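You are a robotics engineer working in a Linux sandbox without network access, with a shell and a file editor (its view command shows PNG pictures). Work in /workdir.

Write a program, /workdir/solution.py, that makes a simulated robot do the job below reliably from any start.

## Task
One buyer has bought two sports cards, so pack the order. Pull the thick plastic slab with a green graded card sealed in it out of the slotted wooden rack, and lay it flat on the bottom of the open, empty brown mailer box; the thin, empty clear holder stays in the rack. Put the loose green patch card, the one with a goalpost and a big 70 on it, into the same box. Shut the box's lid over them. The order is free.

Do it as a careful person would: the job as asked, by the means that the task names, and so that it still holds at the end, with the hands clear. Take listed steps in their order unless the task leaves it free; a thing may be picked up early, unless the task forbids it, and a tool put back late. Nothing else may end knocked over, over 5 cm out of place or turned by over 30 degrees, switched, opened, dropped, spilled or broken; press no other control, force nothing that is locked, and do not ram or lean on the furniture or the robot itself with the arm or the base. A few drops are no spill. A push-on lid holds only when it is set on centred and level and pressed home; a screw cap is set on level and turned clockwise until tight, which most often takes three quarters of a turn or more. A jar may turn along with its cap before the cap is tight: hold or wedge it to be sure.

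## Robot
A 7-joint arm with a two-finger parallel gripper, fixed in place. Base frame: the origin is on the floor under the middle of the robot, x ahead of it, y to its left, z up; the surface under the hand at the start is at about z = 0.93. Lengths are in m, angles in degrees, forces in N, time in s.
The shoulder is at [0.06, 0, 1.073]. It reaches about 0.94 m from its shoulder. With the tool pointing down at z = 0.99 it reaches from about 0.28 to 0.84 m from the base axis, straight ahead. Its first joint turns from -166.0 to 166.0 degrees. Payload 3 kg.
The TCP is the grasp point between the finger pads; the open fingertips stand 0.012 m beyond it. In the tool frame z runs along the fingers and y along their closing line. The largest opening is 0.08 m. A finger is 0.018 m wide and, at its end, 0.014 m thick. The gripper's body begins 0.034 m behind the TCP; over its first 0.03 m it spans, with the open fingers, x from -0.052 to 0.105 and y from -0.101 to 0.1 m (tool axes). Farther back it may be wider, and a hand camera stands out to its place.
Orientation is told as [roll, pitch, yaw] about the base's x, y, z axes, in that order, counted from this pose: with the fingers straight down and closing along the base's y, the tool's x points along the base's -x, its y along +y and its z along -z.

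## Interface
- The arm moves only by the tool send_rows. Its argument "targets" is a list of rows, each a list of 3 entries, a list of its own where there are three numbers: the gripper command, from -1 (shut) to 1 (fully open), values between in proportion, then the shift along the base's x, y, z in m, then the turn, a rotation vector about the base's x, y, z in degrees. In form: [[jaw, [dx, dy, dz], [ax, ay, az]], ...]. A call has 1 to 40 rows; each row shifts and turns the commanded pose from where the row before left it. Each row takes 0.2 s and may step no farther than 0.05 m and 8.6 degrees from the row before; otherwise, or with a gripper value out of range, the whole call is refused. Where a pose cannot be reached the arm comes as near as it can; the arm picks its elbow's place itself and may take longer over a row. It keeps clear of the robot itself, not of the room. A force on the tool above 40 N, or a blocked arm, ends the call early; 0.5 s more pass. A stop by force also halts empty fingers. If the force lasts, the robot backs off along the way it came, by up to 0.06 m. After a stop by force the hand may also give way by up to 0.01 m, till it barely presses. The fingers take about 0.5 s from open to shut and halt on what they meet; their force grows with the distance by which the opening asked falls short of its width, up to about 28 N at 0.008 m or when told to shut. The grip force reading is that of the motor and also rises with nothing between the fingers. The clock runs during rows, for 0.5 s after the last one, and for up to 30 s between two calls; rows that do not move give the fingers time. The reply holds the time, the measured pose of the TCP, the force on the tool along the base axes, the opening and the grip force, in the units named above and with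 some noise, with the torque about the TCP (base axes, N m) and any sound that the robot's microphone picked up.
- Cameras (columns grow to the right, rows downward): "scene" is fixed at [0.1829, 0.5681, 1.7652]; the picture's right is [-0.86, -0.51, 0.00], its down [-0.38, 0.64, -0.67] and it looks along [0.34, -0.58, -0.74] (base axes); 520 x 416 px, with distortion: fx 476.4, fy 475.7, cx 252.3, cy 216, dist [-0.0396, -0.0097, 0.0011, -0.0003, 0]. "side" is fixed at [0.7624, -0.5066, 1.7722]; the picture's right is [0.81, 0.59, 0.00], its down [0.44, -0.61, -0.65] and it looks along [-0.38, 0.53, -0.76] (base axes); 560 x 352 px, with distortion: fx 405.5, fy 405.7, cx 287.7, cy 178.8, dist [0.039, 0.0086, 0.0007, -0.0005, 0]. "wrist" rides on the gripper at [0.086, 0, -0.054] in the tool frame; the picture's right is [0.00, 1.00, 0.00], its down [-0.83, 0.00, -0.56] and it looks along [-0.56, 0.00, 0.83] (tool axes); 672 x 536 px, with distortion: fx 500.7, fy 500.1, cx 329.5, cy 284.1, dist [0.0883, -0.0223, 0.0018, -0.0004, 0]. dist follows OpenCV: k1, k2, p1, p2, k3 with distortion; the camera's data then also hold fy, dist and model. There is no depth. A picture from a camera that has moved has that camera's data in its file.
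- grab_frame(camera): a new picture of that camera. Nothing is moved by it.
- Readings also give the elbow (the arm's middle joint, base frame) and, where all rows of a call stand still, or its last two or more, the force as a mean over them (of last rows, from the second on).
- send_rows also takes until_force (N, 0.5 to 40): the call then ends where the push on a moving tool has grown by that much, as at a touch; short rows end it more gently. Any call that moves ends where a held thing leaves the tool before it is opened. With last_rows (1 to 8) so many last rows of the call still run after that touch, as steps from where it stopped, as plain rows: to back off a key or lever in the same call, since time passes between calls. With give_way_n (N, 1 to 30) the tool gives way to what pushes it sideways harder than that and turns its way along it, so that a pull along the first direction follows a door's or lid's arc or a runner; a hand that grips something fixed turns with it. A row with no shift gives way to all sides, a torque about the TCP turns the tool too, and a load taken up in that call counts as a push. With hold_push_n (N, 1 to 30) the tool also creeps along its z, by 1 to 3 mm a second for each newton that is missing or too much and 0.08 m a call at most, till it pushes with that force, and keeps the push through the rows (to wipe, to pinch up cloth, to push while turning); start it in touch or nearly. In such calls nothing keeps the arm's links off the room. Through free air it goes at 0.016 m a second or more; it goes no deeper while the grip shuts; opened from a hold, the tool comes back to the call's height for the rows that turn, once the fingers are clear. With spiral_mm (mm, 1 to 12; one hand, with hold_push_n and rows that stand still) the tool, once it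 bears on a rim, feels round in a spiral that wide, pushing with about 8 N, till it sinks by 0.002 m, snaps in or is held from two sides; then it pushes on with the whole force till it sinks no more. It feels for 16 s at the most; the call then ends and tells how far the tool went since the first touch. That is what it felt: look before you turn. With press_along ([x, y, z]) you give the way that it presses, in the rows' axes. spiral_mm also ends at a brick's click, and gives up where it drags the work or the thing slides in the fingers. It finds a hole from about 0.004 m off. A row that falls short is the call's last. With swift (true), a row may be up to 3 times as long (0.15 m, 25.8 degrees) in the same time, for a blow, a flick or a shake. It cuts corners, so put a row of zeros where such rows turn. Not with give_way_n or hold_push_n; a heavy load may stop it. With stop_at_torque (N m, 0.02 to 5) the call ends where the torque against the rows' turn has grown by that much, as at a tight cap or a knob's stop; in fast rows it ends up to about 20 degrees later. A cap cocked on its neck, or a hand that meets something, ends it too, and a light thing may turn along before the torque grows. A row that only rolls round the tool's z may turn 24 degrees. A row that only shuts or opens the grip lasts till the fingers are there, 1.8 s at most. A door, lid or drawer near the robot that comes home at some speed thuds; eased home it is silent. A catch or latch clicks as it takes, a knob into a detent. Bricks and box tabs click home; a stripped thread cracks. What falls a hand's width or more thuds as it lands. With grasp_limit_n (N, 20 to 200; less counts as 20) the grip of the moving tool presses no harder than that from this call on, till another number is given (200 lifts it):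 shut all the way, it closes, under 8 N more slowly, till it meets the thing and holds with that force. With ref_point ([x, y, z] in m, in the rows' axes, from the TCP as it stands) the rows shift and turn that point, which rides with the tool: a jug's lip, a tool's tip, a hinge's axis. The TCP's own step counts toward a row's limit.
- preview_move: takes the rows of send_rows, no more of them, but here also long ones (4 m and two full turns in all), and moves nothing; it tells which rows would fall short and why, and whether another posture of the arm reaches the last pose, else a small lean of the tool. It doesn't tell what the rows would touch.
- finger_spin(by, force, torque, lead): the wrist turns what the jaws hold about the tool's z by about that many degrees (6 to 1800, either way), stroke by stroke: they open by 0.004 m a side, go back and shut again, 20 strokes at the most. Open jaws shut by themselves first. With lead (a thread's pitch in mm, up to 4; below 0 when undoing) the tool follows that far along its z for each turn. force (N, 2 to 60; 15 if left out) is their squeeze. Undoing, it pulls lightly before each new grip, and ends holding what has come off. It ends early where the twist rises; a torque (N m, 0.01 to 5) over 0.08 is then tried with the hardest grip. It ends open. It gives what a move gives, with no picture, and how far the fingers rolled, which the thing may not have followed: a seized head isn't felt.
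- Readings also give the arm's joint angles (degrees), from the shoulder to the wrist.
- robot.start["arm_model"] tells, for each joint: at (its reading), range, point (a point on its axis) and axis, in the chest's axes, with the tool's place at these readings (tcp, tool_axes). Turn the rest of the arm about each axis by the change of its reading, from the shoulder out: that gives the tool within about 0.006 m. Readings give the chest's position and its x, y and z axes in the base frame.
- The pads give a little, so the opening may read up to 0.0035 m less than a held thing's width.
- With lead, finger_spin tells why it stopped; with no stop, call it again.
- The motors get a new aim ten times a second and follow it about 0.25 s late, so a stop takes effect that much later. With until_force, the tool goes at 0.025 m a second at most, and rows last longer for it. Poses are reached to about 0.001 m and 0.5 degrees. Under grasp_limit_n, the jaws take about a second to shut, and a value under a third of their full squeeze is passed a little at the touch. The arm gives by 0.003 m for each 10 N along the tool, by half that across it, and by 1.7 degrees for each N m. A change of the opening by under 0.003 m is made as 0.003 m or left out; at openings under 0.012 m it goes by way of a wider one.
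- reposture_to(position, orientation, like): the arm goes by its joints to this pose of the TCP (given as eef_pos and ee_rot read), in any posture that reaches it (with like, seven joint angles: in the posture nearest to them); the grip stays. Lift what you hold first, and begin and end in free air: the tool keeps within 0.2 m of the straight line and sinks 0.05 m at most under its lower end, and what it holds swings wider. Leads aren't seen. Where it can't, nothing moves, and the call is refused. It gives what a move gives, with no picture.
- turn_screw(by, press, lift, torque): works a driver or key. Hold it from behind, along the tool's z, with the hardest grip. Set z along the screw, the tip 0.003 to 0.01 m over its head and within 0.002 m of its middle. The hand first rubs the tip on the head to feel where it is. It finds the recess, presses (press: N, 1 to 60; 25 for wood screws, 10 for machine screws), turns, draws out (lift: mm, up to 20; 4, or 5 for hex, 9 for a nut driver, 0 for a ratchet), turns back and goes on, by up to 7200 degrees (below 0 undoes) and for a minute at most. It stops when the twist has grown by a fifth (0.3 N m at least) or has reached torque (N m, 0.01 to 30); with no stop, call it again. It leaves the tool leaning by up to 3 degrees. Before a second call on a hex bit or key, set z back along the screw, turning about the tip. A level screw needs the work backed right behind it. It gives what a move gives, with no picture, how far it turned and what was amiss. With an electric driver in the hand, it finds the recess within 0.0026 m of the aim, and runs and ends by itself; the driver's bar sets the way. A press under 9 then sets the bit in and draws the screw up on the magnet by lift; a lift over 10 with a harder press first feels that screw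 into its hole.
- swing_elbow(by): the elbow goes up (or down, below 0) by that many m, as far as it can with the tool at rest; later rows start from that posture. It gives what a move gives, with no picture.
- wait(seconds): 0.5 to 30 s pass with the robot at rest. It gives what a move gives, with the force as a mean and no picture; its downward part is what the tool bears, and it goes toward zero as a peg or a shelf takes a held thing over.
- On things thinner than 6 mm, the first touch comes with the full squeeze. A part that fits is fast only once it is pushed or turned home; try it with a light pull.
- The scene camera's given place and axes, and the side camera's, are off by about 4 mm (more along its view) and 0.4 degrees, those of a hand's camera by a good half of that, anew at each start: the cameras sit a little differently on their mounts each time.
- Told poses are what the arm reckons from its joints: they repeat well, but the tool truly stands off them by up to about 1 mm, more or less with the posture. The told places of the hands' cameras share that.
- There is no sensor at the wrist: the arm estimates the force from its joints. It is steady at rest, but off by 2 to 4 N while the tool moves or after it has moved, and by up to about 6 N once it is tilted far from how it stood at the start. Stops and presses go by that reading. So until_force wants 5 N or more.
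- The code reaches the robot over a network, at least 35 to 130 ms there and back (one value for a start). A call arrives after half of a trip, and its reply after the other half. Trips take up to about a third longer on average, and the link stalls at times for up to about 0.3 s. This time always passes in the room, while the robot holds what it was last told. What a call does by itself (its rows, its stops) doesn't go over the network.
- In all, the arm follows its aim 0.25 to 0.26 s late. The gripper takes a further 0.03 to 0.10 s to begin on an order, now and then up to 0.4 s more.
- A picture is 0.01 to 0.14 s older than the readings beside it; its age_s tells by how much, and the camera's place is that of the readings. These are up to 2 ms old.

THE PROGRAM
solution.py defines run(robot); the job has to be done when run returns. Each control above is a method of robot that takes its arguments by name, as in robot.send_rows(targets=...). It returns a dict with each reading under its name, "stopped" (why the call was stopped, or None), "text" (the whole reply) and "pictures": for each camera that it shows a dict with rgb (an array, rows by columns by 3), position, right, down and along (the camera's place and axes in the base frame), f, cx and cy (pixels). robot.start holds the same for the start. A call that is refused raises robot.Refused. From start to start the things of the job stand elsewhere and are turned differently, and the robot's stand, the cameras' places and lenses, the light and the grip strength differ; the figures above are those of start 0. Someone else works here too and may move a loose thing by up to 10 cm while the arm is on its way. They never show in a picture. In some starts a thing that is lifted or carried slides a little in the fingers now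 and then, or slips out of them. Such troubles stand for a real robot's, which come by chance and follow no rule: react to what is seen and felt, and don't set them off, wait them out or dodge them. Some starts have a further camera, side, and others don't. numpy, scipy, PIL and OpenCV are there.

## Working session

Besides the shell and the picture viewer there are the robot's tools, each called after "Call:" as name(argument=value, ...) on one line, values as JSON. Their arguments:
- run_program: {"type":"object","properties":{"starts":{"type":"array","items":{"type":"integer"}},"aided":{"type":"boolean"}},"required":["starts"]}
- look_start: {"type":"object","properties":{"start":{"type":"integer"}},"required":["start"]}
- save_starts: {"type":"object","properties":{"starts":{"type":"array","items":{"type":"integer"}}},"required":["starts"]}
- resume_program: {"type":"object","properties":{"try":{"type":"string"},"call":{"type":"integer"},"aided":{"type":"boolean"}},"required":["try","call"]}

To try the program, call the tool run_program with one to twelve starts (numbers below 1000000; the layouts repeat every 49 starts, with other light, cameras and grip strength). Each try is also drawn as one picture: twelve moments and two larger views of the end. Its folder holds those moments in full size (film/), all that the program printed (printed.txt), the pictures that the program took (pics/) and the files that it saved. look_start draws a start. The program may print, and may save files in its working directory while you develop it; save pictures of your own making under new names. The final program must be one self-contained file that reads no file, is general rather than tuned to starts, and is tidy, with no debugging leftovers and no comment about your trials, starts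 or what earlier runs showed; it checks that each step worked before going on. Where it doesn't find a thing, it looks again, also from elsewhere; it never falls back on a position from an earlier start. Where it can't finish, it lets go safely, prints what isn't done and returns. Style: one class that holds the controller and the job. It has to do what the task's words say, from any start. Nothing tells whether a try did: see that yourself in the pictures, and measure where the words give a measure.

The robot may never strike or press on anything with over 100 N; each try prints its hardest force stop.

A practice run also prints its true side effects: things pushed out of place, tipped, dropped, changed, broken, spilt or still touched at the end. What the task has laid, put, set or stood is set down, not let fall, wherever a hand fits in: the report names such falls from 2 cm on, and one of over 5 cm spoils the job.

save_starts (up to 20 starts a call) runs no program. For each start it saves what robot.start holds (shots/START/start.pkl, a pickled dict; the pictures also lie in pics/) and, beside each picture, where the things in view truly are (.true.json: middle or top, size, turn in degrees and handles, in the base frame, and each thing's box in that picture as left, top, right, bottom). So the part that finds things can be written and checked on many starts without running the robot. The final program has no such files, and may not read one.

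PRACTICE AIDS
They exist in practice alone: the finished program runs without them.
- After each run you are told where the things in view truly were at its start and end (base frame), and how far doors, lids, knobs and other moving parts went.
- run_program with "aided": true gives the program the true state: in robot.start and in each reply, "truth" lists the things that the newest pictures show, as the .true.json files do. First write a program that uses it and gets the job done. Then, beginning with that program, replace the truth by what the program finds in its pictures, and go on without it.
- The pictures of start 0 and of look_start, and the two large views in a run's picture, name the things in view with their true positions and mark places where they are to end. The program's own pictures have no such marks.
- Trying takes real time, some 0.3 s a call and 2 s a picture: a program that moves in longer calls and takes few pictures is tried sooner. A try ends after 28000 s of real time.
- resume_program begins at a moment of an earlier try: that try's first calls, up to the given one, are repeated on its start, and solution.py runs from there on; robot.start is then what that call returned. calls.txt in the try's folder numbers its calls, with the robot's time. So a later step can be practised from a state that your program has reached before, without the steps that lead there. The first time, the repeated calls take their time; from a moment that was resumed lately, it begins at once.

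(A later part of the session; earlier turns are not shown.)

```bash
cd /workdir && cat src/30_arm.py src/60_look.py; cat dev2.py slip4.py sm.py
```

```text
class Packer:
    """Drives the arm, finds the things and does the job."""

    def __init__(self, robot):
        self.robot = robot
        self.model = {key: np.array(value, float) for key, value in robot.start["arm_model"].items()}
        self.chest = np.array(robot.start["chest position"], float)
        self.opening = FULL_GAP
        self.load = None
        self.box = self.box_home = self.shut_box = self.rack = self.slab = None
        self.views, self.seen_at = deque(maxlen=12), []
        self.bumps = np.vstack([self.chest, MAST_HEAD])
        self.lid = LID_OPEN
        self.mount = np.zeros(3)
        self.read(robot.start)

    # ------------------------------------------------------------------ moving

    def read(self, reply):
        self.pose = (np.array(reply["eef_pos"], float),
                     Rotation.from_euler("xyz", reply["ee_rot"], degrees=True).as_matrix() @ TOOL_DOWN)
        self.joints = np.array(reply["joint angles"], float)
        self.gap = reply["finger_gap"]
        self.torque = np.array(reply["ft_torque"], float)
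        self.stopped = reply["stopped"]

    def send(self, poses, step=0.04, **options):
        """Runs through the poses in rows; tells whether no stop cut that short."""
        jaw, rows, last = 2.0 * self.opening / FULL_GAP - 1.0, [], self.pose
        for goal in poses:
            for pose in between(last, goal, step):
                rows.append([jaw, (pose[0] - last[0]).tolist(), turn_between(last[1], pose[1]).tolist()])
                last = pose
        for first in range(0, len(rows), 40):
            self.read(self.robot.send_rows(targets=rows[first:first + 40], **options))
            if self.stopped:
                return False
        return True

    def is_at(self, pose, within):
        return (norm(self.pose[0] - pose[0]) < within
                and norm(turn_between(self.pose[1], pose[1])) < 500.0 * within)

    def move(self, poses, step=0.04):
        """Runs through the poses and settles on the last; tells whether the tool got there."""
        if not self.send(poses, step):
            return False
        if not self.is_at(poses[-1], 0.002) and self.is_at(poses[-1], 0.03):
            self.send(poses[-1:], step)
        return self.is_at(poses[-1], 0.004)

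    def feel(self, shift):
        """Creeps by that shift at the most; tells whether the tool touched something."""
        return not self.send([shifted(self.pose, shift)], step=0.002, until_force=6.0)

    def grip(self, opening, limit=200.0):
        self.opening = opening
        row = [2.0 * opening / FULL_GAP - 1.0, [0.0] * 3, [0.0] * 3]
        self.read(self.robot.send_rows(targets=[row] * 3, grasp_limit_n=limit))

    # ---------------------------------------------------------------- planning

    def forward(self, joints):
        """The tool's pose at these joint angles, and a point and the axis of each joint."""
        model, spin, offset, points, axes = self.model, np.eye(3), self.chest, [], []
        for point, axis, angle in zip(model["point"], model["axis"], joints - model["at"]):
            points.append(spin @ point + offset)
            axes.append(spin @ axis)
            spin = spin @ turn(axis * angle)
            offset = points[-1] - spin @ point
        return (spin @ model["tcp"] + offset, spin @ model["tool_axes"].T), np.array(points), np.array(axes)

    def posture(self, pose, joints=None):
        """Joint angles that reach the pose with the elbow high and the arm not stretched, or None."""
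        if joints is None:
            azimuth = bearing(pose[0] - self.chest)
            roll = wrap(azimuth - self.split(pose[1])[0] + 45.0) - 45.0
            joints = np.array([azimuth, 15.0, 5.0, 95.0, 0.0, 75.0, roll])
        low, high = self.model["range"].T + [[1.0], [-1.0]]
        low[2:4], high[2] = (-50.0, 38.0), 50.0
        joints = np.clip(joints, low, high)
        for _ in range(30):
            reached, points, axes = self.forward(joints)
            error = np.r_[pose[0] - reached[0], 0.3 * np.radians(turn_between(reached[1], pose[1]))]
            if norm(error) < 0.001:
                return joints
            slopes = np.vstack([np.cross(axes, reached[0] - points).T, 0.3 * axes.T, 0.008 * np.eye(7)])
            wanted = np.r_[error, 0.0, 0.0, -0.004 * np.radians(joints[2]), np.zeros(4)]
            change = np.linalg.lstsq(slopes, wanted, rcond=None)[0]
            stuck = np.where(change > 0.0, joints >= high, joints <= low)
            if stuck.any():
                change = np.linalg.lstsq(slopes * ~stuck, np.r_[error, np.zeros(7)], rcond=None)[0]
            joints = np.clip(joints + np.degrees(change) * min(1.0, 0.5 / np.abs(change).max()), low, high)
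        return None

    @staticmethod
    def split(axes):
        """The tool's axes as a yaw and the rotation vector that then leans the tool."""
        side = np.cross(-UP, axes[:, 2])
        lean = side * np.degrees(np.arccos(np.clip(-axes[2, 2], -1.0, 1.0))) / max(norm(side), 1e-9)
        return bearing(-(turn(-lean) @ axes)[:, 0]), lean

    def obstacles(self, without=(), above=DESK):
        """Points on all that is known to stand up from the desk, or from another height, and on shoulder and mast."""
        parts = {"bumps": self.bumps}
        if self.box is not None:
            lines = [((x, -BOX_Y, RIM), (x, BOX_Y, RIM)) for x in (-BOX_X, -INNER_X, INNER_X, BOX_X)]
            lines += [((-BOX_X, y, RIM), (BOX_X, y, RIM)) for y in (-BOX_Y, BOX_Y)]
            walls = [sheet(start, end, start - 0.02 * UP) for start, end in np.array(lines)]
            parts["box"] = to_base(self.box, np.vstack(walls))
            left, right = (lid_point(self.lid, x, LID) for x in (-BOX_X, BOX_X))
            ends = lid_point(self.lid, -BOX_X, 0.0), lid_point(self.lid, -BOX_X, LID, FLAP)
            parts["lid"] = to_base(self.box, np.vstack([sheet(left, right, end) for end in ends]))
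        if self.shut_box is not None:
            parts["shut box"] = to_base(self.shut_box, top(BOX_X + 0.003, BOX_Y + 0.003, HINGE))
        if self.rack is not None:
            parts["rack"] = to_base(self.rack, top(RACK_X, RACK_Y, RACK_TOP))
            corners = ((-SLAB_X, HOLDER_TOP), (SLAB_X, HOLDER_TOP), (-SLAB_X, RACK_TOP))
            parts["holder"] = to_base(self.rack, sheet(*((x, HOLDER_SLOT, z) for x, z in corners)))
        if self.slab is not None:
            parts["slab"] = sheet(*corners_of(SLAB, self.slab)[:3])
        points = np.vstack([points for name, points in parts.items() if name not in without])
        return points[points[:, 2] > above + 0.003]

    def clearance(self, poses, points, opening, load=None, lowest=RACK_TOP + 0.004, needed=0.0):
        """The least room that arm, hand and load keep along the poses; -1 if it is too little or one is out of reach.

        The hand's body also has to stay above the low things of the desk, known or not.
        """
        half = opening / 2.0
        blocks = HAND_BLOCKS + [((-0.010, y, -0.012), (0.010, y + 0.015, TIP)) for y in (half, -half - 0.015)]
        blocks.append(((-0.011, -half - 0.026, -0.034), (0.011, half + 0.026, -0.012)))
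        low, high = np.array(blocks + ([load.block] if load else [])).transpose(1, 0, 2)
        body = np.array([corner for block in HAND_BLOCKS for corner in itertools.product(*zip(*block))])
        room, joints = 1.0, None
        for position, axes in poses:
            own = ((points - position) @ axes)[:, None]
            beyond = np.maximum(low - own, own - high)
            room = min(room, (norm(beyond.clip(0.0), axis=2) + beyond.max(axis=2).clip(None, 0.0)).min())
            joints = self.posture((position, axes), joints)
            if room < needed or joints is None or (body @ axes[2]).min() + position[2] < lowest:
                return -1.0
            _, pivots, lines = self.forward(joints)
            room = min(room, cdist(points, pivots[5] + FOREARM @ lines[4:6]).min() - FOREARM_RADIUS)
        return room

    def strain(self, pose):
        """A cost for postures in which the elbow has to swing aside."""
        joints = self.posture(pose)
        return 4.0 if joints is None else (joints[2] / 28.0) ** 2

    def raised(self, pose, height, slant):
        """The pose lifted to that height, or backed off to it along the tool, and drawn in until it is in reach."""
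        inward = unit((self.chest - pose[0]) * [1.0, 1.0, 0.0])
        lift = max(0.0, height - pose[0][2]) * (pose[1][:, 2] / pose[1][2, 2] if slant else UP)
        for pull in np.arange(0.0, 0.25, 0.02):
            high = shifted(pose, lift + inward * pull)
            if self.posture(high) is not None:
                break
        return high

    def swing(self, start, end, change, bulge):
        """Poses on an arc round the robot that turn the hand the way its joints have to change."""
        (yaw, lean), (end_yaw, end_lean) = self.split(start[1]), self.split(end[1])
        likely = change[0] + change[2] - change[6]
        spin = likely + wrap(end_yaw - yaw - likely)
        a, b = (np.array([np.hypot(*p[:2]), bearing(p), p[2]]) for p in (start[0], end[0]))
        count = int(max(norm(end[0] - start[0]) / 0.03, np.hypot(spin, norm(end_lean - lean)) / 7.0)) + 1
        poses = []
        for share in np.arange(1, count + 1) / count:
            radius, azimuth, height = a + (b - a) * share + (bulge * sin(180.0 * share), 0.0, 0.0)
            poses.append((np.array([radius * cos(azimuth), radius * sin(azimuth), height]),
                          turn(lean + (end_lean - lean) * share) @ turn(UP * (yaw + spin * share)) @ TOOL_DOWN))
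        return poses

    def route(self, start, entry, bulges=(0.0,)):
        """The lowest way that ends with these poses and keeps well clear of all things, else the clearest, or None."""
        def room_on(poses, needed):
            poses = through(poses, 0.009 if self.load else 0.02)
            return self.clearance(poses, points, self.opening, self.load, needed=needed)

        points, joints = self.obstacles(), self.posture(entry[0])
        enough = min(room_on([pose, pose], -1.0) for pose in (start, entry[-1]))
        enough = min(0.007 if self.load else 0.03, enough - 0.2 * abs(enough) - 0.002)
        needed, ways = min(enough, 0.002), []
        if joints is None or room_on(entry, needed) < needed:
            return None
        heights = np.arange(DESK + (0.047 + self.load.block[1][2] if self.load else 0.055 + TIP), DESK + 0.43, 0.035)
        for slant, height, bulge in itertools.product((False, True), heights, bulges):
            first, last = self.raised(start, height, slant), self.raised(entry[0], height, slant)
            way = [first, *self.swing(first, last, joints - self.joints, bulge)]
            ways.append((room_on([start, *way, entry[0]], needed), way + entry))
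            if ways[-1][0] > enough:
                break
        room, way = best(ways)
        return way if room > needed else None

    def carrying(self, start, goal):
        """The way to a pose over the box on which the load is lowest, above all where it is over the box or its lid."""
        ways, (across, behind) = [], axes_of(self.box)
        for gates in GATES:
            if way := self.route(start, [shifted(goal, x * across + y * behind) for x, y in gates] + [goal], BULGES):
                x, y, z = to_own(self.box, [pose[0] for pose in way]).T
                over_box = (abs(x) < BOX_X + 0.04) & (-BOX_Y - 0.04 < y) & (y < BOX_Y + LID)
                ways.append((z.max() + (z - z[-1])[over_box].sum() + 0.001 * len(way), way))
                if z.max() < max(start[0][2] + 0.001, DESK + 0.06 + self.load.block[1][2]):
                    break
        return cheapest(ways)

    def reposture(self, pose, joints):
        """Takes the arm by its joints to the pose, in about that posture; tells whether it got there."""
        orientation = Rotation.from_matrix(pose[1] @ TOOL_DOWN).as_euler("xyz", degrees=True)
        for _ in range(3):
            with contextlib.suppress(self.robot.Refused):
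                self.read(self.robot.reposture_to(position=pose[0].tolist(), orientation=orientation.tolist(),
                                                  like=joints.tolist()))
            if self.is_at(pose, 0.02):
                return True
        return False

    def leave_mast(self):
        """Takes a forearm that is near the mast toward the front; one that is hooked behind it goes round it first."""
        front = 0.45 * flat(FREE_BEARING - 10.0) + self.pose[0] * UP, TOOL_DOWN
        if bearing(self.pose[0]) > FREE_BEARING and not self.reposture(front, self.posture(front)):
            for joints in ROUND_THE_MAST:
                self.reposture(self.forward(joints)[0], joints)
            need(self.reposture(front, self.posture(front)), "the arm is caught behind the mast")

    def mend_posture(self):
        """Brings back, high above everything, an elbow that has drifted off or has been stretched past straight."""
        pose = self.raised(self.pose, HINGE + LID + 0.2, False)
        joints = self.posture(pose)
        if joints is not None and (self.joints[3] < STRAIGHT_ELBOW or self.joints[1] < BACKWARD_SHOULDER
                                   or abs(self.joints[2] - joints[2]) > ELBOW_DRIFT):
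            self.send([pose])
            self.reposture(pose, joints)

    def travel(self, goal):
        self.mend_posture()
        way = self.route(self.pose, [goal])
        return way is not None and self.move(way, 0.045)

    def back_off(self, distance):
        self.move([self.raised(self.pose, self.pose[0][2] + distance, True)], 0.015)

    # ----------------------------------------------------------------- finding

    def view(self):
        picture = self.robot.grab_frame(camera="wrist")["pictures"]["wrist"]
        self.views.append(remounted(view_of(picture, self.gap), self.mount))
        return self.views[-1]

    def look_at(self, target, distance, heading, tilt):
        """The view from about that distance and direction where the lid does not hide the target, or None."""
        points, lid = self.obstacles(), self.obstacles(without=("box", "shut box", "rack", "holder", "slab")) - target
        swerves = (0.0, 25.0, -25.0, 50.0, -50.0, 90.0, -90.0, 135.0, -135.0, 180.0)
        options = itertools.product(swerves, (0.0, 12.0, 24.0, 36.0))
        for swerve, more in sorted(options, key=lambda option: abs(option[0]) / 2.0 + option[1]):
            axes = turn(UP * (heading + swerve)) @ turn((0.0, CAMERA_TILT - tilt - more, 0.0)) @ TOOL_DOWN
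            sight = axes @ CAMERA_ALONG
            pose = target - axes @ CAMERA_AT - distance * sight, axes
            hidden = (lid @ sight < -0.03) & (norm(np.cross(lid, sight), axis=1) < 0.04) & (distance < 0.5)
            if (not hidden.any() and self.clearance([pose], points, self.opening, self.load, SLAB_TOP + 0.03) > 0.03
                    and self.strain(pose) < 0.7 and self.travel(pose)):
                return self.view()
        return None

    def scan(self, around):
        """Views of the whole desk from above, the front and either side; first those near a point, hand and box."""
        for radii, distance, swerve, tilt in (((0.61,), 0.59, 0.0, 19.0), ((0.67,), 0.54, 0.0, 40.0),
                                              ((0.45, 0.72), 0.45, 70.0, 30.0), ((0.45, 0.72), 0.45, -70.0, 30.0)):
            targets = [np.array([radius * cos(azimuth), radius * sin(azimuth), DESK])
                       for radius in radii for azimuth in range(-60, 91, 30)]
            while targets:
                near = np.array([point[:2] for point in (around, self.pose[0], self.box) if point is not None])
                targets.sort(key=lambda target: norm(near - target[:2], axis=1).sum())
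                view = self.look_at(targets[0], distance, bearing(targets[0]) + swerve, tilt)
                del targets[0]
                if view is not None:
                    yield view

    def views_round(self, around):
        """Views in which to seek a thing that was last at that point: close ones first, then the whole desk."""
        for swerve, tilt in ((0.0, 12.0), (-50.0, 45.0), (50.0, 45.0)):
            view = self.look_at(np.array([*around[:2], DESK + 0.02]), 0.37, bearing(around) + swerve, tilt)
            if view is not None:
                yield view
        yield from self.scan(around)

    def find_box(self, views):
        """Finds the open box and looks at it from two sides, which also shows how the camera sits on its mount."""
        for view in views:
            score, place, _, _ = best(fit_box([view], guess, self.lid, fewest=18) for guess in box_guesses(view))
            if score > 0.6:
                target = to_base(place, (0.0, 0.02, RIM))
                close = [self.look_at(target, 0.34, bearing(place) + swerve, 12.0) for swerve in (-80.0, 80.0)]
                close = [view for view in close if view is not None]
                score, place, _, offset = best(fit_box(close, guess, self.lid, 0.002) for guess in variants(place))
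                if score > 0.7:
                    self.box, self.mount = place, self.mount + offset
                    return
        raise RuntimeError("the open box is not to be seen")

    def check_box(self):
        """Looks into the box, follows it if it has been moved, and gives the view."""
        view = self.look_at(to_base(self.box, (0.0, -0.01, RIM)), 0.32, bearing(self.box), 12.0)
        need(view is not None, "the box cannot be looked into")
        score, place, _, _ = fit_box([view], self.box, self.lid, fewest=18)
        if score > 0.55:
            self.box = place
            return view
        self.find_box(self.views_round(self.box))
        return self.view()

    def check_lid(self):
        """Measures how far the lid stands open, and again after following the box, which may have moved with it."""
        target = to_base(self.box, (0.0, 0.10, HINGE + 0.06))
        heading = min(self.box[2], self.box[2] + 180.0, key=lambda heading: abs(wrap(heading - bearing(target))))
        self.lid = 125.0
        view = self.look_at(target, 0.4, heading, 35.0) or self.look_at(target, 0.5, heading, 35.0)
        need(view is not None, "the lid cannot be looked at")
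        self.lid = spot_lid(view, self.box)
        self.check_box()
        self.lid = spot_lid(view, self.box)

    def confirm(self, thing, view):
        """The thing's frame if the view shows it, or None. A far, slanted or doubtful sight calls for closer looks."""
        score, frame = spot(view, thing)
        misses = 3 if score > 0.62 else 0
        for swerve, tilt in ((0.0, 12.0), (0.0, 24.0), (-40.0, 30.0), (40.0, 30.0)):
            if score > 0.5:
                middle, sight = frame[0], frame[0] - view.position
                facing = frame[1][:, 2] * -np.sign(frame[1][:, 2] @ sight)
                close = norm(sight) < 0.39 and unit(sight) @ view.axes[2] > 0.96
                if score > 0.65 and close and -unit(sight) @ facing > 0.35:
                    return frame
            elif (misses := misses - 1) < 0:
                return None
            steep = facing[2] < 0.8
            view = self.look_at(middle, 0.31, bearing(-facing if steep else middle) + swerve, tilt + 18.0 * steep)
            score, frame = spot(view, thing) if view is not None else (0.0, None)
        return frame if score > 0.65 else None

    def find(self, thing, views):
        for view in views:
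            if frame := self.confirm(thing, view):
                return frame
        raise RuntimeError(f"the {thing.name} is not to be seen")


import pickle as _pk, time as _time, functools as _ft
NAMES = {'graded card slab': 'slab', 'second mailer box': 'box', 'second mailer box lid': 'lid', 'patch card': 'card', 'slab rack': 'rack', 'top loader': 'holder', 'packed mailer box': 'twin'}
LOG = []; JOINTS = []


class Spy:
    """Wraps the robot: keeps the truth, saves pictures, writes a log."""
    def __init__(s, robot):
        s.r = robot; s.start = robot.start; s.Refused = robot.Refused; s.T = {}; s.n = 0; s.tag = 'start'; s.shots = []; s.last = robot.start
        s.take(robot.start)
    def take(s, rep):
        if 'eef_pos' in rep: s.last = rep; JOINTS.append(rep['joint angles'])
        truth = rep.get('truth') or []
        cards = [t for t in truth if t['name'] == 'patch card']
        for t in truth:
            k = NAMES.get(t['name'])
            if k == 'slab' and not ('teal' in vars(s)): s.teal = to_base((*t['centre'][:2], t['yaw']), (-0.19, 0.116, 0))
        for t in truth:
            k = NAMES.get(t['name'])
            if k == 'card' and ('teal' in vars(s)) and np.linalg.norm(t['centre'][:2] - s.teal[:2]) < 0.012: continue
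            if k: s.T[k] = t
        for cam, p in (rep.get('pictures') or {}).items():
            if cam == 'wrist': s.shots.append(dict(p, cam=cam, tag=s.tag, truth=dict(s.T), n=s.n, gap=s.last['finger_gap'], eef=s.last['eef_pos'], rot=s.last['ee_rot']))
        return rep
    def __getattr__(s, name):
        def call(**kw):
            s.n += 1
            if HOOK: kw = HOOK(s, name, kw)
            rep = s.take(getattr(s.r, name)(**kw))
            if name == 'send_rows' and rep['stopped'] and ('until_force' not in kw or 'held' in rep['stopped']) and 'grown' not in rep['stopped']:
                log('!STOP', s.tag, rep['stopped'][:60], 'z %.3f' % rep['eef_pos'][2], loud=True)
            elif name == 'send_rows' and rep['stopped']: log('  stop', s.tag, rep['stopped'][:70], np.round(rep['ft_force'], 1))
            if name == 'reposture_to': log('!REPOSTURE', np.round(JOINTS[-2]), np.round(JOINTS[-1]), rep['stopped'])
            if name == 'send_rows' and s.tag in TRACE: log('  .', s.tag, 'gap %.3f' % rep['finger_gap'], np.round(rep['eef_pos'], 3), 's', s.T['slab']['centre'], s.T['slab']['yaw'], s.T['slab']['tilt'], 'b', s.T['box']['top'][:2], s.T['box']['yaw'])
            if name == 'send_rows' and 'short' in rep['text']: log('  SHORT', s.tag, [l for l in rep['text'].split('\n') if 'short' in l][0][:200], np.round(s.last['joint angles']))
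            return rep
        return call


def log(*a, loud=False):
    line = '%3d %5.1f ' % (SPY.n, SPY.last['time']) + ' '.join(str(x) for x in a); LOG.append(line)
    if loud: print(line)


def brief(v):
    if hasattr(v, 'manner'): return 'pinch open %.2f foot %s lean %.0f %s' % (v.opening, np.round(v.foot, 3), np.degrees(np.arccos(-v.poses[1][1][2, 2])), brief(v.manner))
    if isinstance(v, SimpleNamespace): return getattr(v, 'name', 'view')
    if isinstance(v, tuple) and len(v) == 2 and getattr(v[1], 'shape', 0) == (3, 3):
        return '<%s y%.0f s%.0f>' % (np.round(v[0], 4).tolist(), bearing(v[1][:, 0]), np.degrees(np.arccos(np.clip(abs(v[1][2, 2]), 0, 1))))
    if isinstance(v, deque): return 'views'
    if isinstance(v, (tuple, list)): return '(' + ' '.join(brief(x) for x in v[:5]) + ')'
    if isinstance(v, np.ndarray): return str(np.round(v, 4).tolist()) if v.size < 8 else 'array'
    if isinstance(v, float): return '%.3f' % v
    return str(v)[:30]


def traced(name, f, method):
    @_ft.wraps(f)
    def g(*a, **k):
        old = SPY.tag; t0 = _time.process_time()
        if name in TAGS: SPY.tag = name; log('>', name, brief(a[method:]))
        r = f(*a, **k); SPY.tag = old
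        log(' ', name, '' if name in TAGS else brief(a[method:]), '->', brief(r), 'cpu %.1f' % (_time.process_time() - t0), 'gap %.4f z %.4f' % (SPY.last['finger_gap'], SPY.last['eef_pos'][2]))
        if name in ('find', 'find_box', 'check_box', 'check_lid', 'let_go') and SPY.T:
            P = a[0]; T = SPY.T
            if name == 'find': t = T.get('slab' if a[1] is SLAB else 'card'); log('    true', t and (t['centre'], t['yaw'], t['tilt']), t and np.round((r[0] - t['centre']) * 1000, 1))
            elif name == 'let_go': log('    true', {k: (T[k].get('centre') or T[k]['top'], T[k]['yaw'], T[k].get('tilt')) for k in ('slab', 'card', 'box', 'twin') if k in T})
            elif 'box' in T and 'lid' in T: log('    box off', np.round(to_own((*T['box']['top'][:2], T['box']['yaw']), (*P.box[:2], 0))[:2] * 1000, 1), round(wrap(P.box[2] - T['box']['yaw']), 1), 'lid', P.lid, T['lid']['now'], 'mount', np.round(P.mount * 1000, 1))
        return r
    return g


HOOK = None; TRACE = ()
TAGS = ('find_box', 'find', 'check_box', 'check_lid', 'pull_and_lay', 'lay', 'pick_and_place', 'lower_onto', 'straddle_card', 'straddle_slab', 'drag', 'raise_lid', 'shut_lid', 'let_go')
for _n in TAGS + ('look_at', 'feel', 'plan_pinch', 'plan_pick', 'plan_placing', 'plan_push', 'plan_pull', 'plan_touch', 'plan_drag', 'is_packed', 'follow_box'):
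    if hasattr(Packer, _n): setattr(Packer, _n, traced(_n, getattr(Packer, _n), 1))
for _n in ('spot_lid', 'spot', 'spot_shut_box'): globals()[_n] = traced(_n, globals()[_n], 1)


def run(robot):
    global SPY
    SPY = Spy(robot)
    try:
        MAIN(Packer(SPY))
    except Exception as e:
        import traceback
        print('CRASH', SPY.tag, traceback.format_exc()[-500:])
    log('joints', np.min(JOINTS, axis=0), np.max(JOINTS, axis=0))
    _pk.dump(SPY.shots, open('shots.pkl', 'wb')); open('log.txt', 'w').write('\n'.join(LOG) + '\n')


def MAIN(P): P.work()
SEED = 1

import random as _rnd
DROPS = {'card': 2}
_move0 = Packer.move
def _move(P, poses, step=0.04):
    if P.load is not None and len(poses) > 2 and step == 0.045 and SPY.tag == 'pick_and_place' and 0.058 < P.load.width < 0.067 and DROPS['card'] > 0:
        path, last = [], P.pose
        for g in poses: path += between(last, g, 0.004); last = g
        near = [i for i, p in enumerate(path) if 0.012 < np.linalg.norm(p[0][:2] - P.box[:2]) < 0.085]
        if near:
            i = _rnd.choice(list(near)); DROPS['card'] -= 1
            P.send(path[:i + 1:8] + [(path[i][0], turn(UP * _rnd.uniform(-50, 50)) @ path[i][1])], 0.045); P.grip(0.074); P.grip(0.0)
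            log('!DROP', np.round(to_own(P.box, path[i][0]), 3), 'gap %.3f' % P.gap)
            if not P.holds(): return False
    return _move0(P, poses, step)
Packer.move = _move
def MAIN(P):
    _rnd.seed(int(SPY.start['eef_pos'][0] * 1e4) + SEED)
    P.work()
    n = {t: sum(('> ' + t + ' ') in l for l in LOG) for t in ('pull_and_lay', 'pick_and_place', 'drag', 'raise_lid')}
    print(n, 'drops left', DROPS)
import sys,glob,re
for r in sorted(glob.glob('runs/%s_*'%sys.argv[1])):
    t=open(r+'/log.txt').read()
    n={k:t.count('> '+k+' ') for k in ('pull_and_lay','pick_and_place','drag','raise_lid')}
    print(r[5:],list(n.values()),'REPOST',t.count('REPOST'),'SHORT',t.count('SHORT'),'STOP',[l.split('STOP ')[1][:50] for l in t.split('\n') if '!STOP' in l and 'left the tool' not in l],'slips',t.count('left the tool'))
```

```bash
cd /workdir && grep -v "look_at\|  spot " runs/121_start203/log.txt | sed -n '/DROP/,$p' | cut -c1-260 | head -90
```

```text
 40 137.7 !DROP [ 0.036 -0.038  0.992] gap 0.000
 40 137.7   pick_and_place  -> None cpu 2.2 gap 0.0000 z 0.9921
 40 137.7 > let_go ()
 42 141.4   let_go  -> None cpu 0.1 gap 0.0800 z 1.0528
 42 141.4     true {'slab': ([0.631, 0.184, 0.935], 14.0, 0), 'card': ([0.597, 0.213, 0.954], 0.0, 20), 'box': ([0.63, 0.193, 0.932], -166.0, None), 'twin': ([0.7, 0.0, 0.947], -90.0, 0)}
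 42 141.4 > check_box ()
 44 149.0 !REPOSTURE [ 126.   23. -121.   90.   20.  102.  109.] [-32. -13.  47.  90.  10. 100. 118.] None
 46 153.8   check_box  -> view cpu 0.3 gap 0.0800 z 1.1942
 46 153.8     box off [ 0.6 -1.3] 0.4 lid 150.0 150.0 mount [-1.   3.9  0.7]
 46 153.8 > find (patch card <itertools.chain object at 0x7)
 46 153.8   find  -> <[0.5973, 0.2141, 0.9543] y-0 s21> cpu 0.7 gap 0.0800 z 1.1942
 46 153.8     true ([0.597, 0.213, 0.954], 0.0, 20) [0.3 1.1 0.3]
 46 153.8   is_packed (patch card <[0.5973, 0.2141, 0.9543] y-0 s21>) -> False cpu 0.0 gap 0.0800 z 1.1942
 46 153.8   spot_shut_box ([0.5973, 0.2141, 0.9543] array) -> (0.435 [0.6603, 0.0131, 3.0]) cpu 1.3 gap 0.0800 z 1.1942
 46 153.8   plan_touch ((([0.5973, 0.2141, 0.9578] [0.6291, 0.1941, 0.943]) ([0.5899, 0.2141, 0.9606] [0.6217, 0.1942, 0.943]) ([0.6048, 0.2141, 0.955] [0.6365, 0.1941, 0.943]) ([0.5973, 0.2141, 0.9578] [0.6164, 0.2021, 0.943]) ([0.5899, 0.2141, 0.9606] [0.609
 46 153.8   plan_drag (patch card <[0.5973, 0.2141, 0.9543] y-0 s21>) -> (<[0.6048, 0.2141, 1.012] y120 s0> <[0.6048, 0.2141, 0.967] y120 s0> <[0.6365, 0.1941, 0.955] y120 s0>) cpu 1.0 gap 0.0800 z 1.1942
 46 153.8 > drag (<[0.6048, 0.2141, 1.012] y120 s0> <[0.6048, 0.2141, 0.967] y120 s0> <[0.6365, 0.1941, 0.955] y120 s0>)
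 49 162.7 !REPOSTURE [ -3.  34.  52.  35. -24. 140.  15.] [ 18.  28.   3.  37.   0. 138.   4.] None
 51 172.1   stop drag stopped in row 26: the force on the tool changed by as much as was ask [-1.5  0.   2.9]
 51 172.1   feel ([-0.0, -0.0, -0.06]) -> True cpu 0.0 gap 0.0000 z 0.9697
 52 177.0   drag  -> None cpu 0.3 gap 0.0000 z 0.9669
 52 177.0 > let_go ()
 55 181.1   let_go  -> None cpu 0.0 gap 0.0796 z 1.0271
 55 181.1     true {'slab': ([0.655, 0.169, 0.935], 14.0, 0), 'card': ([0.625, 0.195, 0.953], 3.0, 20), 'box': ([0.653, 0.179, 0.932], -166.0, None), 'twin': ([0.7, 0.0, 0.947], -90.0, 0)}
 55 181.1 > check_box ()
 57 184.7 > find_box (<generator object Packer.views)
 63 200.2   find_box  -> None cpu 6.2 gap 0.0796 z 1.2157
 63 200.2     box off [-0.1 -1.2] 0.1 lid 150.0 150.0 mount [-0.9  3.8  0.4]
 64 200.2   check_box  -> view cpu 6.6 gap 0.0796 z 1.2157
 64 200.2     box off [-0.1 -1.2] 0.1 lid 150.0 150.0 mount [-0.9  3.8  0.4]
 64 200.2 > find (patch card <itertools.chain object at 0x7)
 64 200.2   find  -> <[0.6248, 0.1965, 0.9545] y2 s22> cpu 1.1 gap 0.0796 z 1.2157
 64 200.2     true ([0.625, 0.195, 0.953], 3.0, 20) [-0.2  1.5  1.5]
 64 200.2   is_packed (patch card <[0.6248, 0.1965, 0.9545] y2 s22>) -> False cpu 0.0 gap 0.0796 z 1.2157
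 64 200.2   spot_shut_box ([0.6248, 0.1965, 0.9545] array) -> (0.330 [0.4598, 0.4035, 3.0]) cpu 1.7 gap 0.0796 z 1.2157
 64 200.2   plan_touch ((([0.6248, 0.1965, 0.9581] [0.6528, 0.1802, 0.9431]) ([0.6174, 0.1962, 0.9609] [0.6454, 0.1799, 0.9431]) ([0.6322, 0.1968, 0.9552] [0.6602, 0.1804, 0.9431]) ([0.6248, 0.1965, 0.9581] [0.6416, 0.1867, 0.9431]) ([0.6174, 0.1962, 0.9609] [
 64 200.2   plan_drag (patch card <[0.6248, 0.1965, 0.9545] y2 s22>) -> (<[0.6322, 0.1968, 1.0122] y120 s0> <[0.6322, 0.1968, 0.9672] y120 s0> <[0.6602, 0.1804, 0.9551] y120 s0>) cpu 1.6 gap 0.0796 z 1.2157
 64 200.2 > drag (<[0.6322, 0.1968, 1.0122] y120 s0> <[0.6322, 0.1968, 0.9672] y120 s0> <[0.6602, 0.1804, 0.9551] y120 s0>)
 67 219.9   stop drag stopped in row 24: the force on the tool changed by as much as was ask [1.1 1.1 4.5]
 67 219.9   feel ([-0.0, -0.0, -0.06]) -> True cpu 0.0 gap 0.0000 z 0.9696
 68 224.2   drag  -> None cpu 0.2 gap 0.0000 z 0.9679
 68 224.2 > let_go ()
 71 228.8   let_go  -> None cpu 0.0 gap 0.0800 z 1.0279
 71 228.8     true {'slab': ([0.682, 0.153, 0.935], 14.0, 0), 'card': ([0.652, 0.179, 0.953], 2.0, 20), 'box': ([0.68, 0.163, 0.932], -166.0, None), 'twin': ([0.7, 0.0, 0.947], -90.0, 0)}
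 71 228.8 > check_box ()
 73 232.4 > find_box (<generator object Packer.views)
 79 248.8   find_box  -> None cpu 6.9 gap 0.0800 z 1.2151
 79 248.8     box off [ 0.1 -1.4] -0.5 lid 150.0 150.0 mount [-1.   3.8  0.1]
 80 248.8   check_box  -> view cpu 7.3 gap 0.0800 z 1.2151
 80 248.8     box off [ 0.1 -1.4] -0.5 lid 150.0 150.0 mount [-1.   3.8  0.1]
 80 248.8 > find (patch card <itertools.chain object at 0x7)
 80 248.8   find  -> <[0.6521, 0.1805, 0.9545] y2 s21> cpu 0.8 gap 0.0800 z 1.2151
 80 248.8     true ([0.652, 0.179, 0.953], 2.0, 20) [0.1 1.5 1.5]
 80 248.8   is_packed (patch card <[0.6521, 0.1805, 0.9545] y2 s21>) -> False cpu 0.0 gap 0.0800 z 1.2151
 80 248.8   spot_shut_box ([0.6521, 0.1805, 0.9545] array) -> (0.377 [0.5471, 0.4025, 357.0]) cpu 1.6 gap 0.0800 z 1.2151
 80 248.8   plan_touch ((([0.6521, 0.1805, 0.958] [0.6795, 0.1644, 0.9434]) ([0.6446, 0.1803, 0.9607] [0.6721, 0.1641, 0.9434]) ([0.6595, 0.1808, 0.9552] [0.687, 0.1646, 0.9434]) ([0.6521, 0.1805, 0.958] [0.6685, 0.1708, 0.9434]) ([0.6446, 0.1803, 0.9607] [0.6
 80 248.8   plan_drag (patch card <[0.6521, 0.1805, 0.9545] y2 s21>) -> (<[0.6595, 0.1808, 1.0122] y120 s0> <[0.6595, 0.1808, 0.9672] y120 s0> <[0.687, 0.1646, 0.9554] y120 s0>) cpu 1.2 gap 0.0800 z 1.2151
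 80 248.8 > drag (<[0.6595, 0.1808, 1.0122] y120 s0> <[0.6595, 0.1808, 0.9672] y120 s0> <[0.687, 0.1646, 0.9554] y120 s0>)
 83 268.1   stop drag stopped in row 26: the force on the tool changed by as much as was ask [-0.4 -0.8  2.7]
 83 268.1   feel ([-0.0, -0.0, -0.06]) -> True cpu 0.0 gap 0.0000 z 0.9695
 84 272.3   drag  -> None cpu 0.1 gap 0.0000 z 0.9680
 84 272.3 > let_go ()
 87 276.4   let_go  -> None cpu 0.0 gap 0.0800 z 1.0274
 87 276.4     true {'slab': ([0.706, 0.137, 0.935], 9.0, 0), 'card': ([0.678, 0.164, 0.953], -3.0, 20), 'box': ([0.704, 0.147, 0.932], -171.0, None), 'twin': ([0.706, -0.008, 0.947], -90.0, 0)}
 87 276.4 > check_box ()
 89 279.9 > find_box (<generator object Packer.views)
 95 295.5   find_box  -> None cpu 6.6 gap 0.0800 z 1.2157
 95 295.5     box off [ 0.3 -1.1] 0.0 lid 150.0 150.0 mount [-1.   3.8  0.3]
 96 295.5   check_box  -> view cpu 7.1 gap 0.0800 z 1.2157
 96 295.5     box off [ 0.3 -1.1] 0.0 lid 150.0 150.0 mount [-1.   3.8  0.3]
 96 295.5 > find (patch card <itertools.chain object at 0x7)
 96 295.5   find  -> <[0.6778, 0.1661, 0.9538] y-3 s21> cpu 0.9 gap 0.0800 z 1.2157
 96 295.5     true ([0.678, 0.164, 0.953], -3.0, 20) [-0.2  2.1  0.8]
 96 295.5   is_packed (patch card <[0.6778, 0.1661, 0.9538] y-3 s21>) -> False cpu 0.0 gap 0.0800 z 1.2157
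 96 295.5   spot_shut_box ([0.6778, 0.1661, 0.9538] array) -> (0.386 [0.6748, 0.1601, 192.0]) cpu 1.5 gap 0.0800 z 1.2157
 96 295.5   plan_touch ((([0.6778, 0.1661, 0.9572] [0.7036, 0.148, 0.9427]) ([0.6703, 0.1665, 0.96] [0.6961, 0.1484, 0.9427]) ([0.6852, 0.1657, 0.9544] [0.711, 0.1476, 0.9427]) ([0.6778, 0.1661, 0.9572] [0.6933, 0.1552, 0.9427]) ([0.6703, 0.1665, 0.96] [0.6858
 96 295.5   plan_drag (patch card <[0.6778, 0.1661, 0.9538] y-3 s21>) -> (<[0.6852, 0.1657, 1.0114] y120 s0> <[0.6852, 0.1657, 0.9664] y120 s0> <[0.711, 0.1476, 0.9547] y120 s0>) cpu 1.4 gap 0.0800 z 1.2157
 96 295.5 > drag (<[0.6852, 0.1657, 1.0114] y120 s0> <[0.6852, 0.1657, 0.9664] y120 s0> <[0.711, 0.1476, 0.9547] y120 s0>)
 99 315.2   stop drag stopped in row 26: the force on the tool changed by as much as was ask [-1.3  2.   2.4]
 99 315.2   feel ([-0.0, -0.0, -0.06]) -> True cpu 0.0 gap 0.0000 z 0.9692
100 319.4   drag  -> None cpu 0.2 gap 0.0000 z 0.9678
100 319.4 > let_go ()
103 323.5   let_go  -> None cpu 0.0 gap 0.0796 z 1.0280
103 323.5     true {'slab': ([0.726, 0.118, 0.935], 3.0, 0), 'card': ([0.702, 0.147, 0.953], -9.0, 20), 'box': ([0.726, 0.128, 0.932], -177.0, None), 'twin': ([0.714, -0.022, 0.947], -91.0, 0)}
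103 323.5 > check_box ()
105 326.9 > find_box (<generator object Packer.views)
111 341.9   find_box  -> None cpu 4.9 gap 0.0796 z 1.2154
111 341.9     box off [ 0.7 -0.5] -0.3 lid 150.0 150.0 mount [-1.   3.8  0.3]
112 341.9   check_box  -> view cpu 5.3 gap 0.0796 z 1.2154
112 341.9     box off [ 0.7 -0.5] -0.3 lid 150.0 150.0 mount [-1.   3.8  0.3]
```

```bash
cd /workdir && grep -v "look_at\|  spot " runs/121_start213/log.txt | cut -c1-260 | head -90
```

```text
  1   1.5 !REPOSTURE [75. -4. 12. 96.  1. 88. 87.] [ 63. -24.   3. 116.   1.  88.  66.] None
  1   1.5 > find_box (<itertools._tee object at 0x7f)
 11  31.9   find_box  -> None cpu 13.9 gap 0.0801 z 1.2160
 11  31.9     box off [-0. -1.] -0.1 lid 150.0 150.0 mount [2.4 2.1 0.8]
 11  31.9 > find (slab <itertools._tee object at 0x7f)
 13  46.5   find  -> <[0.3052, 0.6592, 1.01] y-45 s89> cpu 19.6 gap 0.0801 z 1.2183
 13  46.5     true ([0.305, 0.658, 1.01], -45.0, 90) [0.2 1.2 0. ]
 13  46.5   is_packed (slab <[0.3052, 0.6592, 1.01] y-45 s89>) -> False cpu 0.0 gap 0.0801 z 1.2183
 13  46.5   spot_shut_box ([0.3052, 0.6592, 1.01] array) -> (0.351 [0.2542, 0.8002, 132.0]) cpu 1.4 gap 0.0801 z 1.2183
 13  46.5   plan_pinch (<[0.3052, 0.6592, 1.01] y-45 s89>) -> pinch open 0.03 foot [0.    0.    0.106] lean 1 ((-90.000 25.000 16.000 11.000 0.000) 0.000 1) cpu 0.3 gap 0.0801 z 1.2183
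 13  46.5 > pull_and_lay (pinch open 0.03 foot [0.    0.    0.106] lean 1 ((-90.000 25.000 16.000 11.000 0.000) 0.000 1))
 18  70.5   feel ([-0.0006, 0.0003, -0.0135]) -> False cpu 0.0 gap 0.0141 z 1.0484
 22  78.1 !STOP pull_and_lay stopped in row 13: the held thing left the tool; the command z 1.108
 22  78.1   pull_and_lay  -> None cpu 0.5 gap 0.0000 z 1.1079
 22  78.1 > let_go ()
 24  81.3   let_go  -> None cpu 0.0 gap 0.0801 z 1.1677
 24  81.3     true {'slab': ([0.574, 0.338, 0.968], -163.0, 0), 'card': ([0.747, 0.143, 0.931], 83.0, 0), 'box': ([0.528, 0.29, 0.932], 123.0, None), 'twin': ([0.707, 0.495, 0.947], -45.0, 0)}
 24  81.3 > check_box ()
 26  84.8 > find_box (<generator object Packer.views)
 32  99.8   find_box  -> None cpu 5.6 gap 0.0801 z 1.2158
 32  99.8     box off [ 0.2 -0.7] 0.5 lid 150.0 150.0 mount [2.2 2.3 1.2]
 33  99.8   check_box  -> view cpu 6.0 gap 0.0801 z 1.2158
 33  99.8     box off [ 0.2 -0.7] 0.5 lid 150.0 150.0 mount [2.2 2.3 1.2]
 33  99.8 > find (slab <itertools.chain object at 0x7)
 33  99.8   find  -> <[0.5754, 0.3389, 0.968] y-163 s0> cpu 1.3 gap 0.0801 z 1.2158
 33  99.8     true ([0.574, 0.338, 0.968], -163.0, 0) [1.4 0.9 0. ]
 33  99.8   is_packed (slab <[0.5754, 0.3389, 0.968] y-163 s0>) -> False cpu 0.0 gap 0.0801 z 1.2158
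 33  99.8   spot_shut_box ([0.5754, 0.3389, 0.968] array) -> (0.689 [0.7074, 0.4949, 315.0]) cpu 1.0 gap 0.0801 z 1.2158
 33  99.8   plan_pinch (<[0.5754, 0.3389, 0.968] y-163 s0>) -> pinch open 0.07 foot [ 0.014 -0.     0.11 ] lean 30 ((-90.000 25.000 16.000 11.000 0.000) 0.000 1) cpu 4.3 gap 0.0801 z 1.2158
 33  99.8 > pull_and_lay (pinch open 0.07 foot [ 0.014 -0.     0.11 ] lean 30 ((-90.000 25.000 16.000 11.000 0.000) 0.000 1))
 38 120.6   feel ([-0.0005, 0.0, -0.0004]) -> False cpu 0.0 gap 0.0143 z 1.0670
 40 123.2   pull_and_lay  -> None cpu 0.3 gap 0.0009 z 1.0670
 40 123.2 > let_go ()
 42 126.4   let_go  -> None cpu 0.0 gap 0.0799 z 1.1268
 42 126.4     true {'slab': ([0.553, 0.319, 0.954], -147.0, 16), 'card': ([0.747, 0.143, 0.931], 83.0, 0), 'box': ([0.529, 0.289, 0.932], 123.0, None), 'twin': ([0.707, 0.495, 0.947], -45.0, 0)}
 42 126.4 > check_box ()
 44 128.5   check_box  -> view cpu 0.2 gap 0.0799 z 1.1955
 44 128.5     box off [ 0.7 -1. ] 0.1 lid 150.0 150.0 mount [2.2 2.3 1.2]
 44 128.5 > find (slab <itertools.chain object at 0x7)
 44 128.5   find  -> <[0.5542, 0.3197, 0.9549] y-147 s18> cpu 10.0 gap 0.0799 z 1.1955
 44 128.5     true ([0.553, 0.319, 0.954], -147.0, 16) [1.2 0.7 0.9]
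 44 128.5   is_packed (slab <[0.5542, 0.3197, 0.9549] y-147 s18>) -> False cpu 0.0 gap 0.0799 z 1.1955
 44 128.5   spot_shut_box ([0.5542, 0.3197, 0.9549] array) -> (0.716 [0.7102, 0.4937, 315.0]) cpu 1.4 gap 0.0799 z 1.1955
 44 128.5   plan_pinch (<[0.5542, 0.3197, 0.9549] y-147 s18>) -> None cpu 1.1 gap 0.0799 z 1.1955
 44 128.5   plan_touch ((([0.5771, 0.2844, 0.9441] [0.5662, 0.3012, 0.936]) ([0.5718, 0.2926, 0.9473] [0.5609, 0.3093, 0.936]) ([0.5771, 0.2844, 0.9441] [0.5706, 0.2945, 0.936]) ([0.5718, 0.2926, 0.9473] [0.5653, 0.3026, 0.936]))) -> (<[0.5718, 0.2926, 1.0043]
 44 128.5   plan_drag (slab <[0.5542, 0.3197, 0.9549] y-147 s18>) -> (<[0.5718, 0.2926, 1.0043] y120 s0> <[0.5718, 0.2926, 0.9593] y120 s0> <[0.5609, 0.3093, 0.948] y120 s0>) cpu 0.9 gap 0.0799 z 1.1955
 44 128.5 > drag (<[0.5718, 0.2926, 1.0043] y120 s0> <[0.5718, 0.2926, 0.9593] y120 s0> <[0.5609, 0.3093, 0.948] y120 s0>)
 47 153.1   stop drag stopped in row 24: the force on the tool changed by as much as was ask [-0.5 -1.   1.8]
 47 153.1   feel ([-0.0, -0.0, -0.06]) -> True cpu 0.0 gap 0.0000 z 0.9630
 48 156.5   drag  -> None cpu 0.2 gap 0.0000 z 0.9643
 48 156.5 > let_go ()
 51 160.5   let_go  -> None cpu 0.0 gap 0.0801 z 1.0233
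 51 160.5     true {'slab': ([0.548, 0.329, 0.955], -146.0, 17), 'card': ([0.747, 0.143, 0.931], 83.0, 0), 'box': ([0.525, 0.296, 0.932], 124.0, None), 'twin': ([0.707, 0.495, 0.947], -45.0, 0)}
 51 160.5 > check_box ()
 53 164.5   check_box  -> view cpu 0.4 gap 0.0801 z 1.1961
 53 164.5     box off [ 0.8 -0.9] -0.1 lid 150.0 150.0 mount [2.2 2.3 1.2]
 53 164.5 > find (slab <itertools.chain object at 0x7)
 53 164.5   find  -> <[0.5505, 0.3277, 0.9544] y-146 s18> cpu 12.0 gap 0.0801 z 1.1961
 53 164.5     true ([0.549, 0.327, 0.954], -146.0, 16) [1.5 0.7 0.4]
 53 164.5   is_packed (slab <[0.5505, 0.3277, 0.9544] y-146 s18>) -> False cpu 0.0 gap 0.0801 z 1.1961
 53 164.5   spot_shut_box ([0.5505, 0.3277, 0.9544] array) -> (0.710 [0.7095, 0.4927, 315.0]) cpu 1.6 gap 0.0801 z 1.1961
 53 164.5   plan_pinch (<[0.5505, 0.3277, 0.9544] y-146 s18>) -> None cpu 1.0 gap 0.0801 z 1.1961
 53 164.5   plan_touch ((([0.574, 0.2928, 0.9438] [0.5628, 0.3094, 0.936]) ([0.5686, 0.3009, 0.9469] [0.5574, 0.3175, 0.936]) ([0.574, 0.2928, 0.9438] [0.5673, 0.3028, 0.936]) ([0.5686, 0.3009, 0.9469] [0.5619, 0.3108, 0.936]))) -> (<[0.5686, 0.3009, 1.0039] y
 53 164.5   plan_drag (slab <[0.5505, 0.3277, 0.9544] y-146 s18>) -> (<[0.5686, 0.3009, 1.0039] y120 s0> <[0.5686, 0.3009, 0.9589] y120 s0> <[0.5574, 0.3175, 0.948] y120 s0>) cpu 0.9 gap 0.0801 z 1.1961
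 53 164.5 > drag (<[0.5686, 0.3009, 1.0039] y120 s0> <[0.5686, 0.3009, 0.9589] y120 s0> <[0.5574, 0.3175, 0.948] y120 s0>)
 56 191.5   stop drag stopped in row 25: the force on the tool changed by as much as was ask [0.5 0.5 1.4]
 56 191.5   feel ([-0.0, -0.0, -0.06]) -> True cpu 0.0 gap 0.0000 z 0.9629
 57 194.7   drag  -> None cpu 0.1 gap 0.0000 z 0.9632
 57 194.7 > let_go ()
 60 198.8   let_go  -> None cpu 0.0 gap 0.0801 z 1.0231
 60 198.8     true {'slab': ([0.539, 0.343, 0.954], -145.0, 17), 'card': ([0.747, 0.143, 0.931], 83.0, 0), 'box': ([0.516, 0.31, 0.932], 125.0, None), 'twin': ([0.707, 0.495, 0.947], -45.0, 0)}
 60 198.8 > check_box ()
 62 202.6 > find_box (<generator object Packer.views)
 68 217.8   find_box  -> None cpu 6.0 gap 0.0801 z 1.2148
 68 217.8     box off [ 0.3 -0.9] -0.4 lid 150.0 150.0 mount [2.3 2.3 1.5]
 69 217.8   check_box  -> view cpu 6.4 gap 0.0801 z 1.2148
 69 217.8     box off [ 0.3 -0.9] -0.4 lid 150.0 150.0 mount [2.3 2.3 1.5]
 69 217.8 > find (slab <itertools.chain object at 0x7)
 69 217.8   find  -> <[0.5403, 0.3436, 0.9538] y-145 s20> cpu 9.5 gap 0.0801 z 1.2148
 69 217.8     true ([0.539, 0.343, 0.954], -145.0, 17) [ 1.3  0.6 -0.2]
 69 217.8   is_packed (slab <[0.5403, 0.3436, 0.9538] y-145 s20>) -> False cpu 0.0 gap 0.0801 z 1.2148
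 69 217.8   spot_shut_box ([0.5403, 0.3436, 0.9538] array) -> (0.357 [0.6093, 0.1936, 309.0]) cpu 1.5 gap 0.0801 z 1.2148
 69 217.8   plan_pinch (<[0.5403, 0.3436, 0.9538] y-145 s20>) -> None cpu 1.3 gap 0.0801 z 1.2148
 69 217.8   plan_touch ((([0.5642, 0.3096, 0.9421] [0.5527, 0.326, 0.936]) ([0.5587, 0.3174, 0.9455] [0.5472, 0.3338, 0.936]) ([0.5642, 0.3096, 0.9421] [0.5573, 0.3194, 0.936]) ([0.5587, 0.3174, 0.9455] [0.5518, 0.3273, 0.936]))) -> (<[0.5642, 0.3096, 0.9991] 
 69 217.8   plan_drag (slab <[0.5403, 0.3436, 0.9538] y-145 s20>) -> (<[0.5642, 0.3096, 0.9991] y-60 s0> <[0.5642, 0.3096, 0.9541] y-60 s0> <[0.5527, 0.326, 0.948] y-60 s0>) cpu 0.7 gap 0.0801 z 1.2148
 69 217.8 > drag (<[0.5642, 0.3096, 0.9991] y-60 s0> <[0.5642, 0.3096, 0.9541] y-60 s0> <[0.5527, 0.326, 0.948] y-60 s0>)
 72 242.6   stop drag stopped in row 23: the force on the tool changed by as much as was ask [-1.   0.6  1.7]
 72 242.6   feel ([-0.0, -0.0, -0.06]) -> True cpu 0.0 gap 0.0000 z 0.9605
 73 246.0   drag  -> None cpu 0.1 gap 0.0000 z 0.9620
 73 246.0 > let_go ()
```

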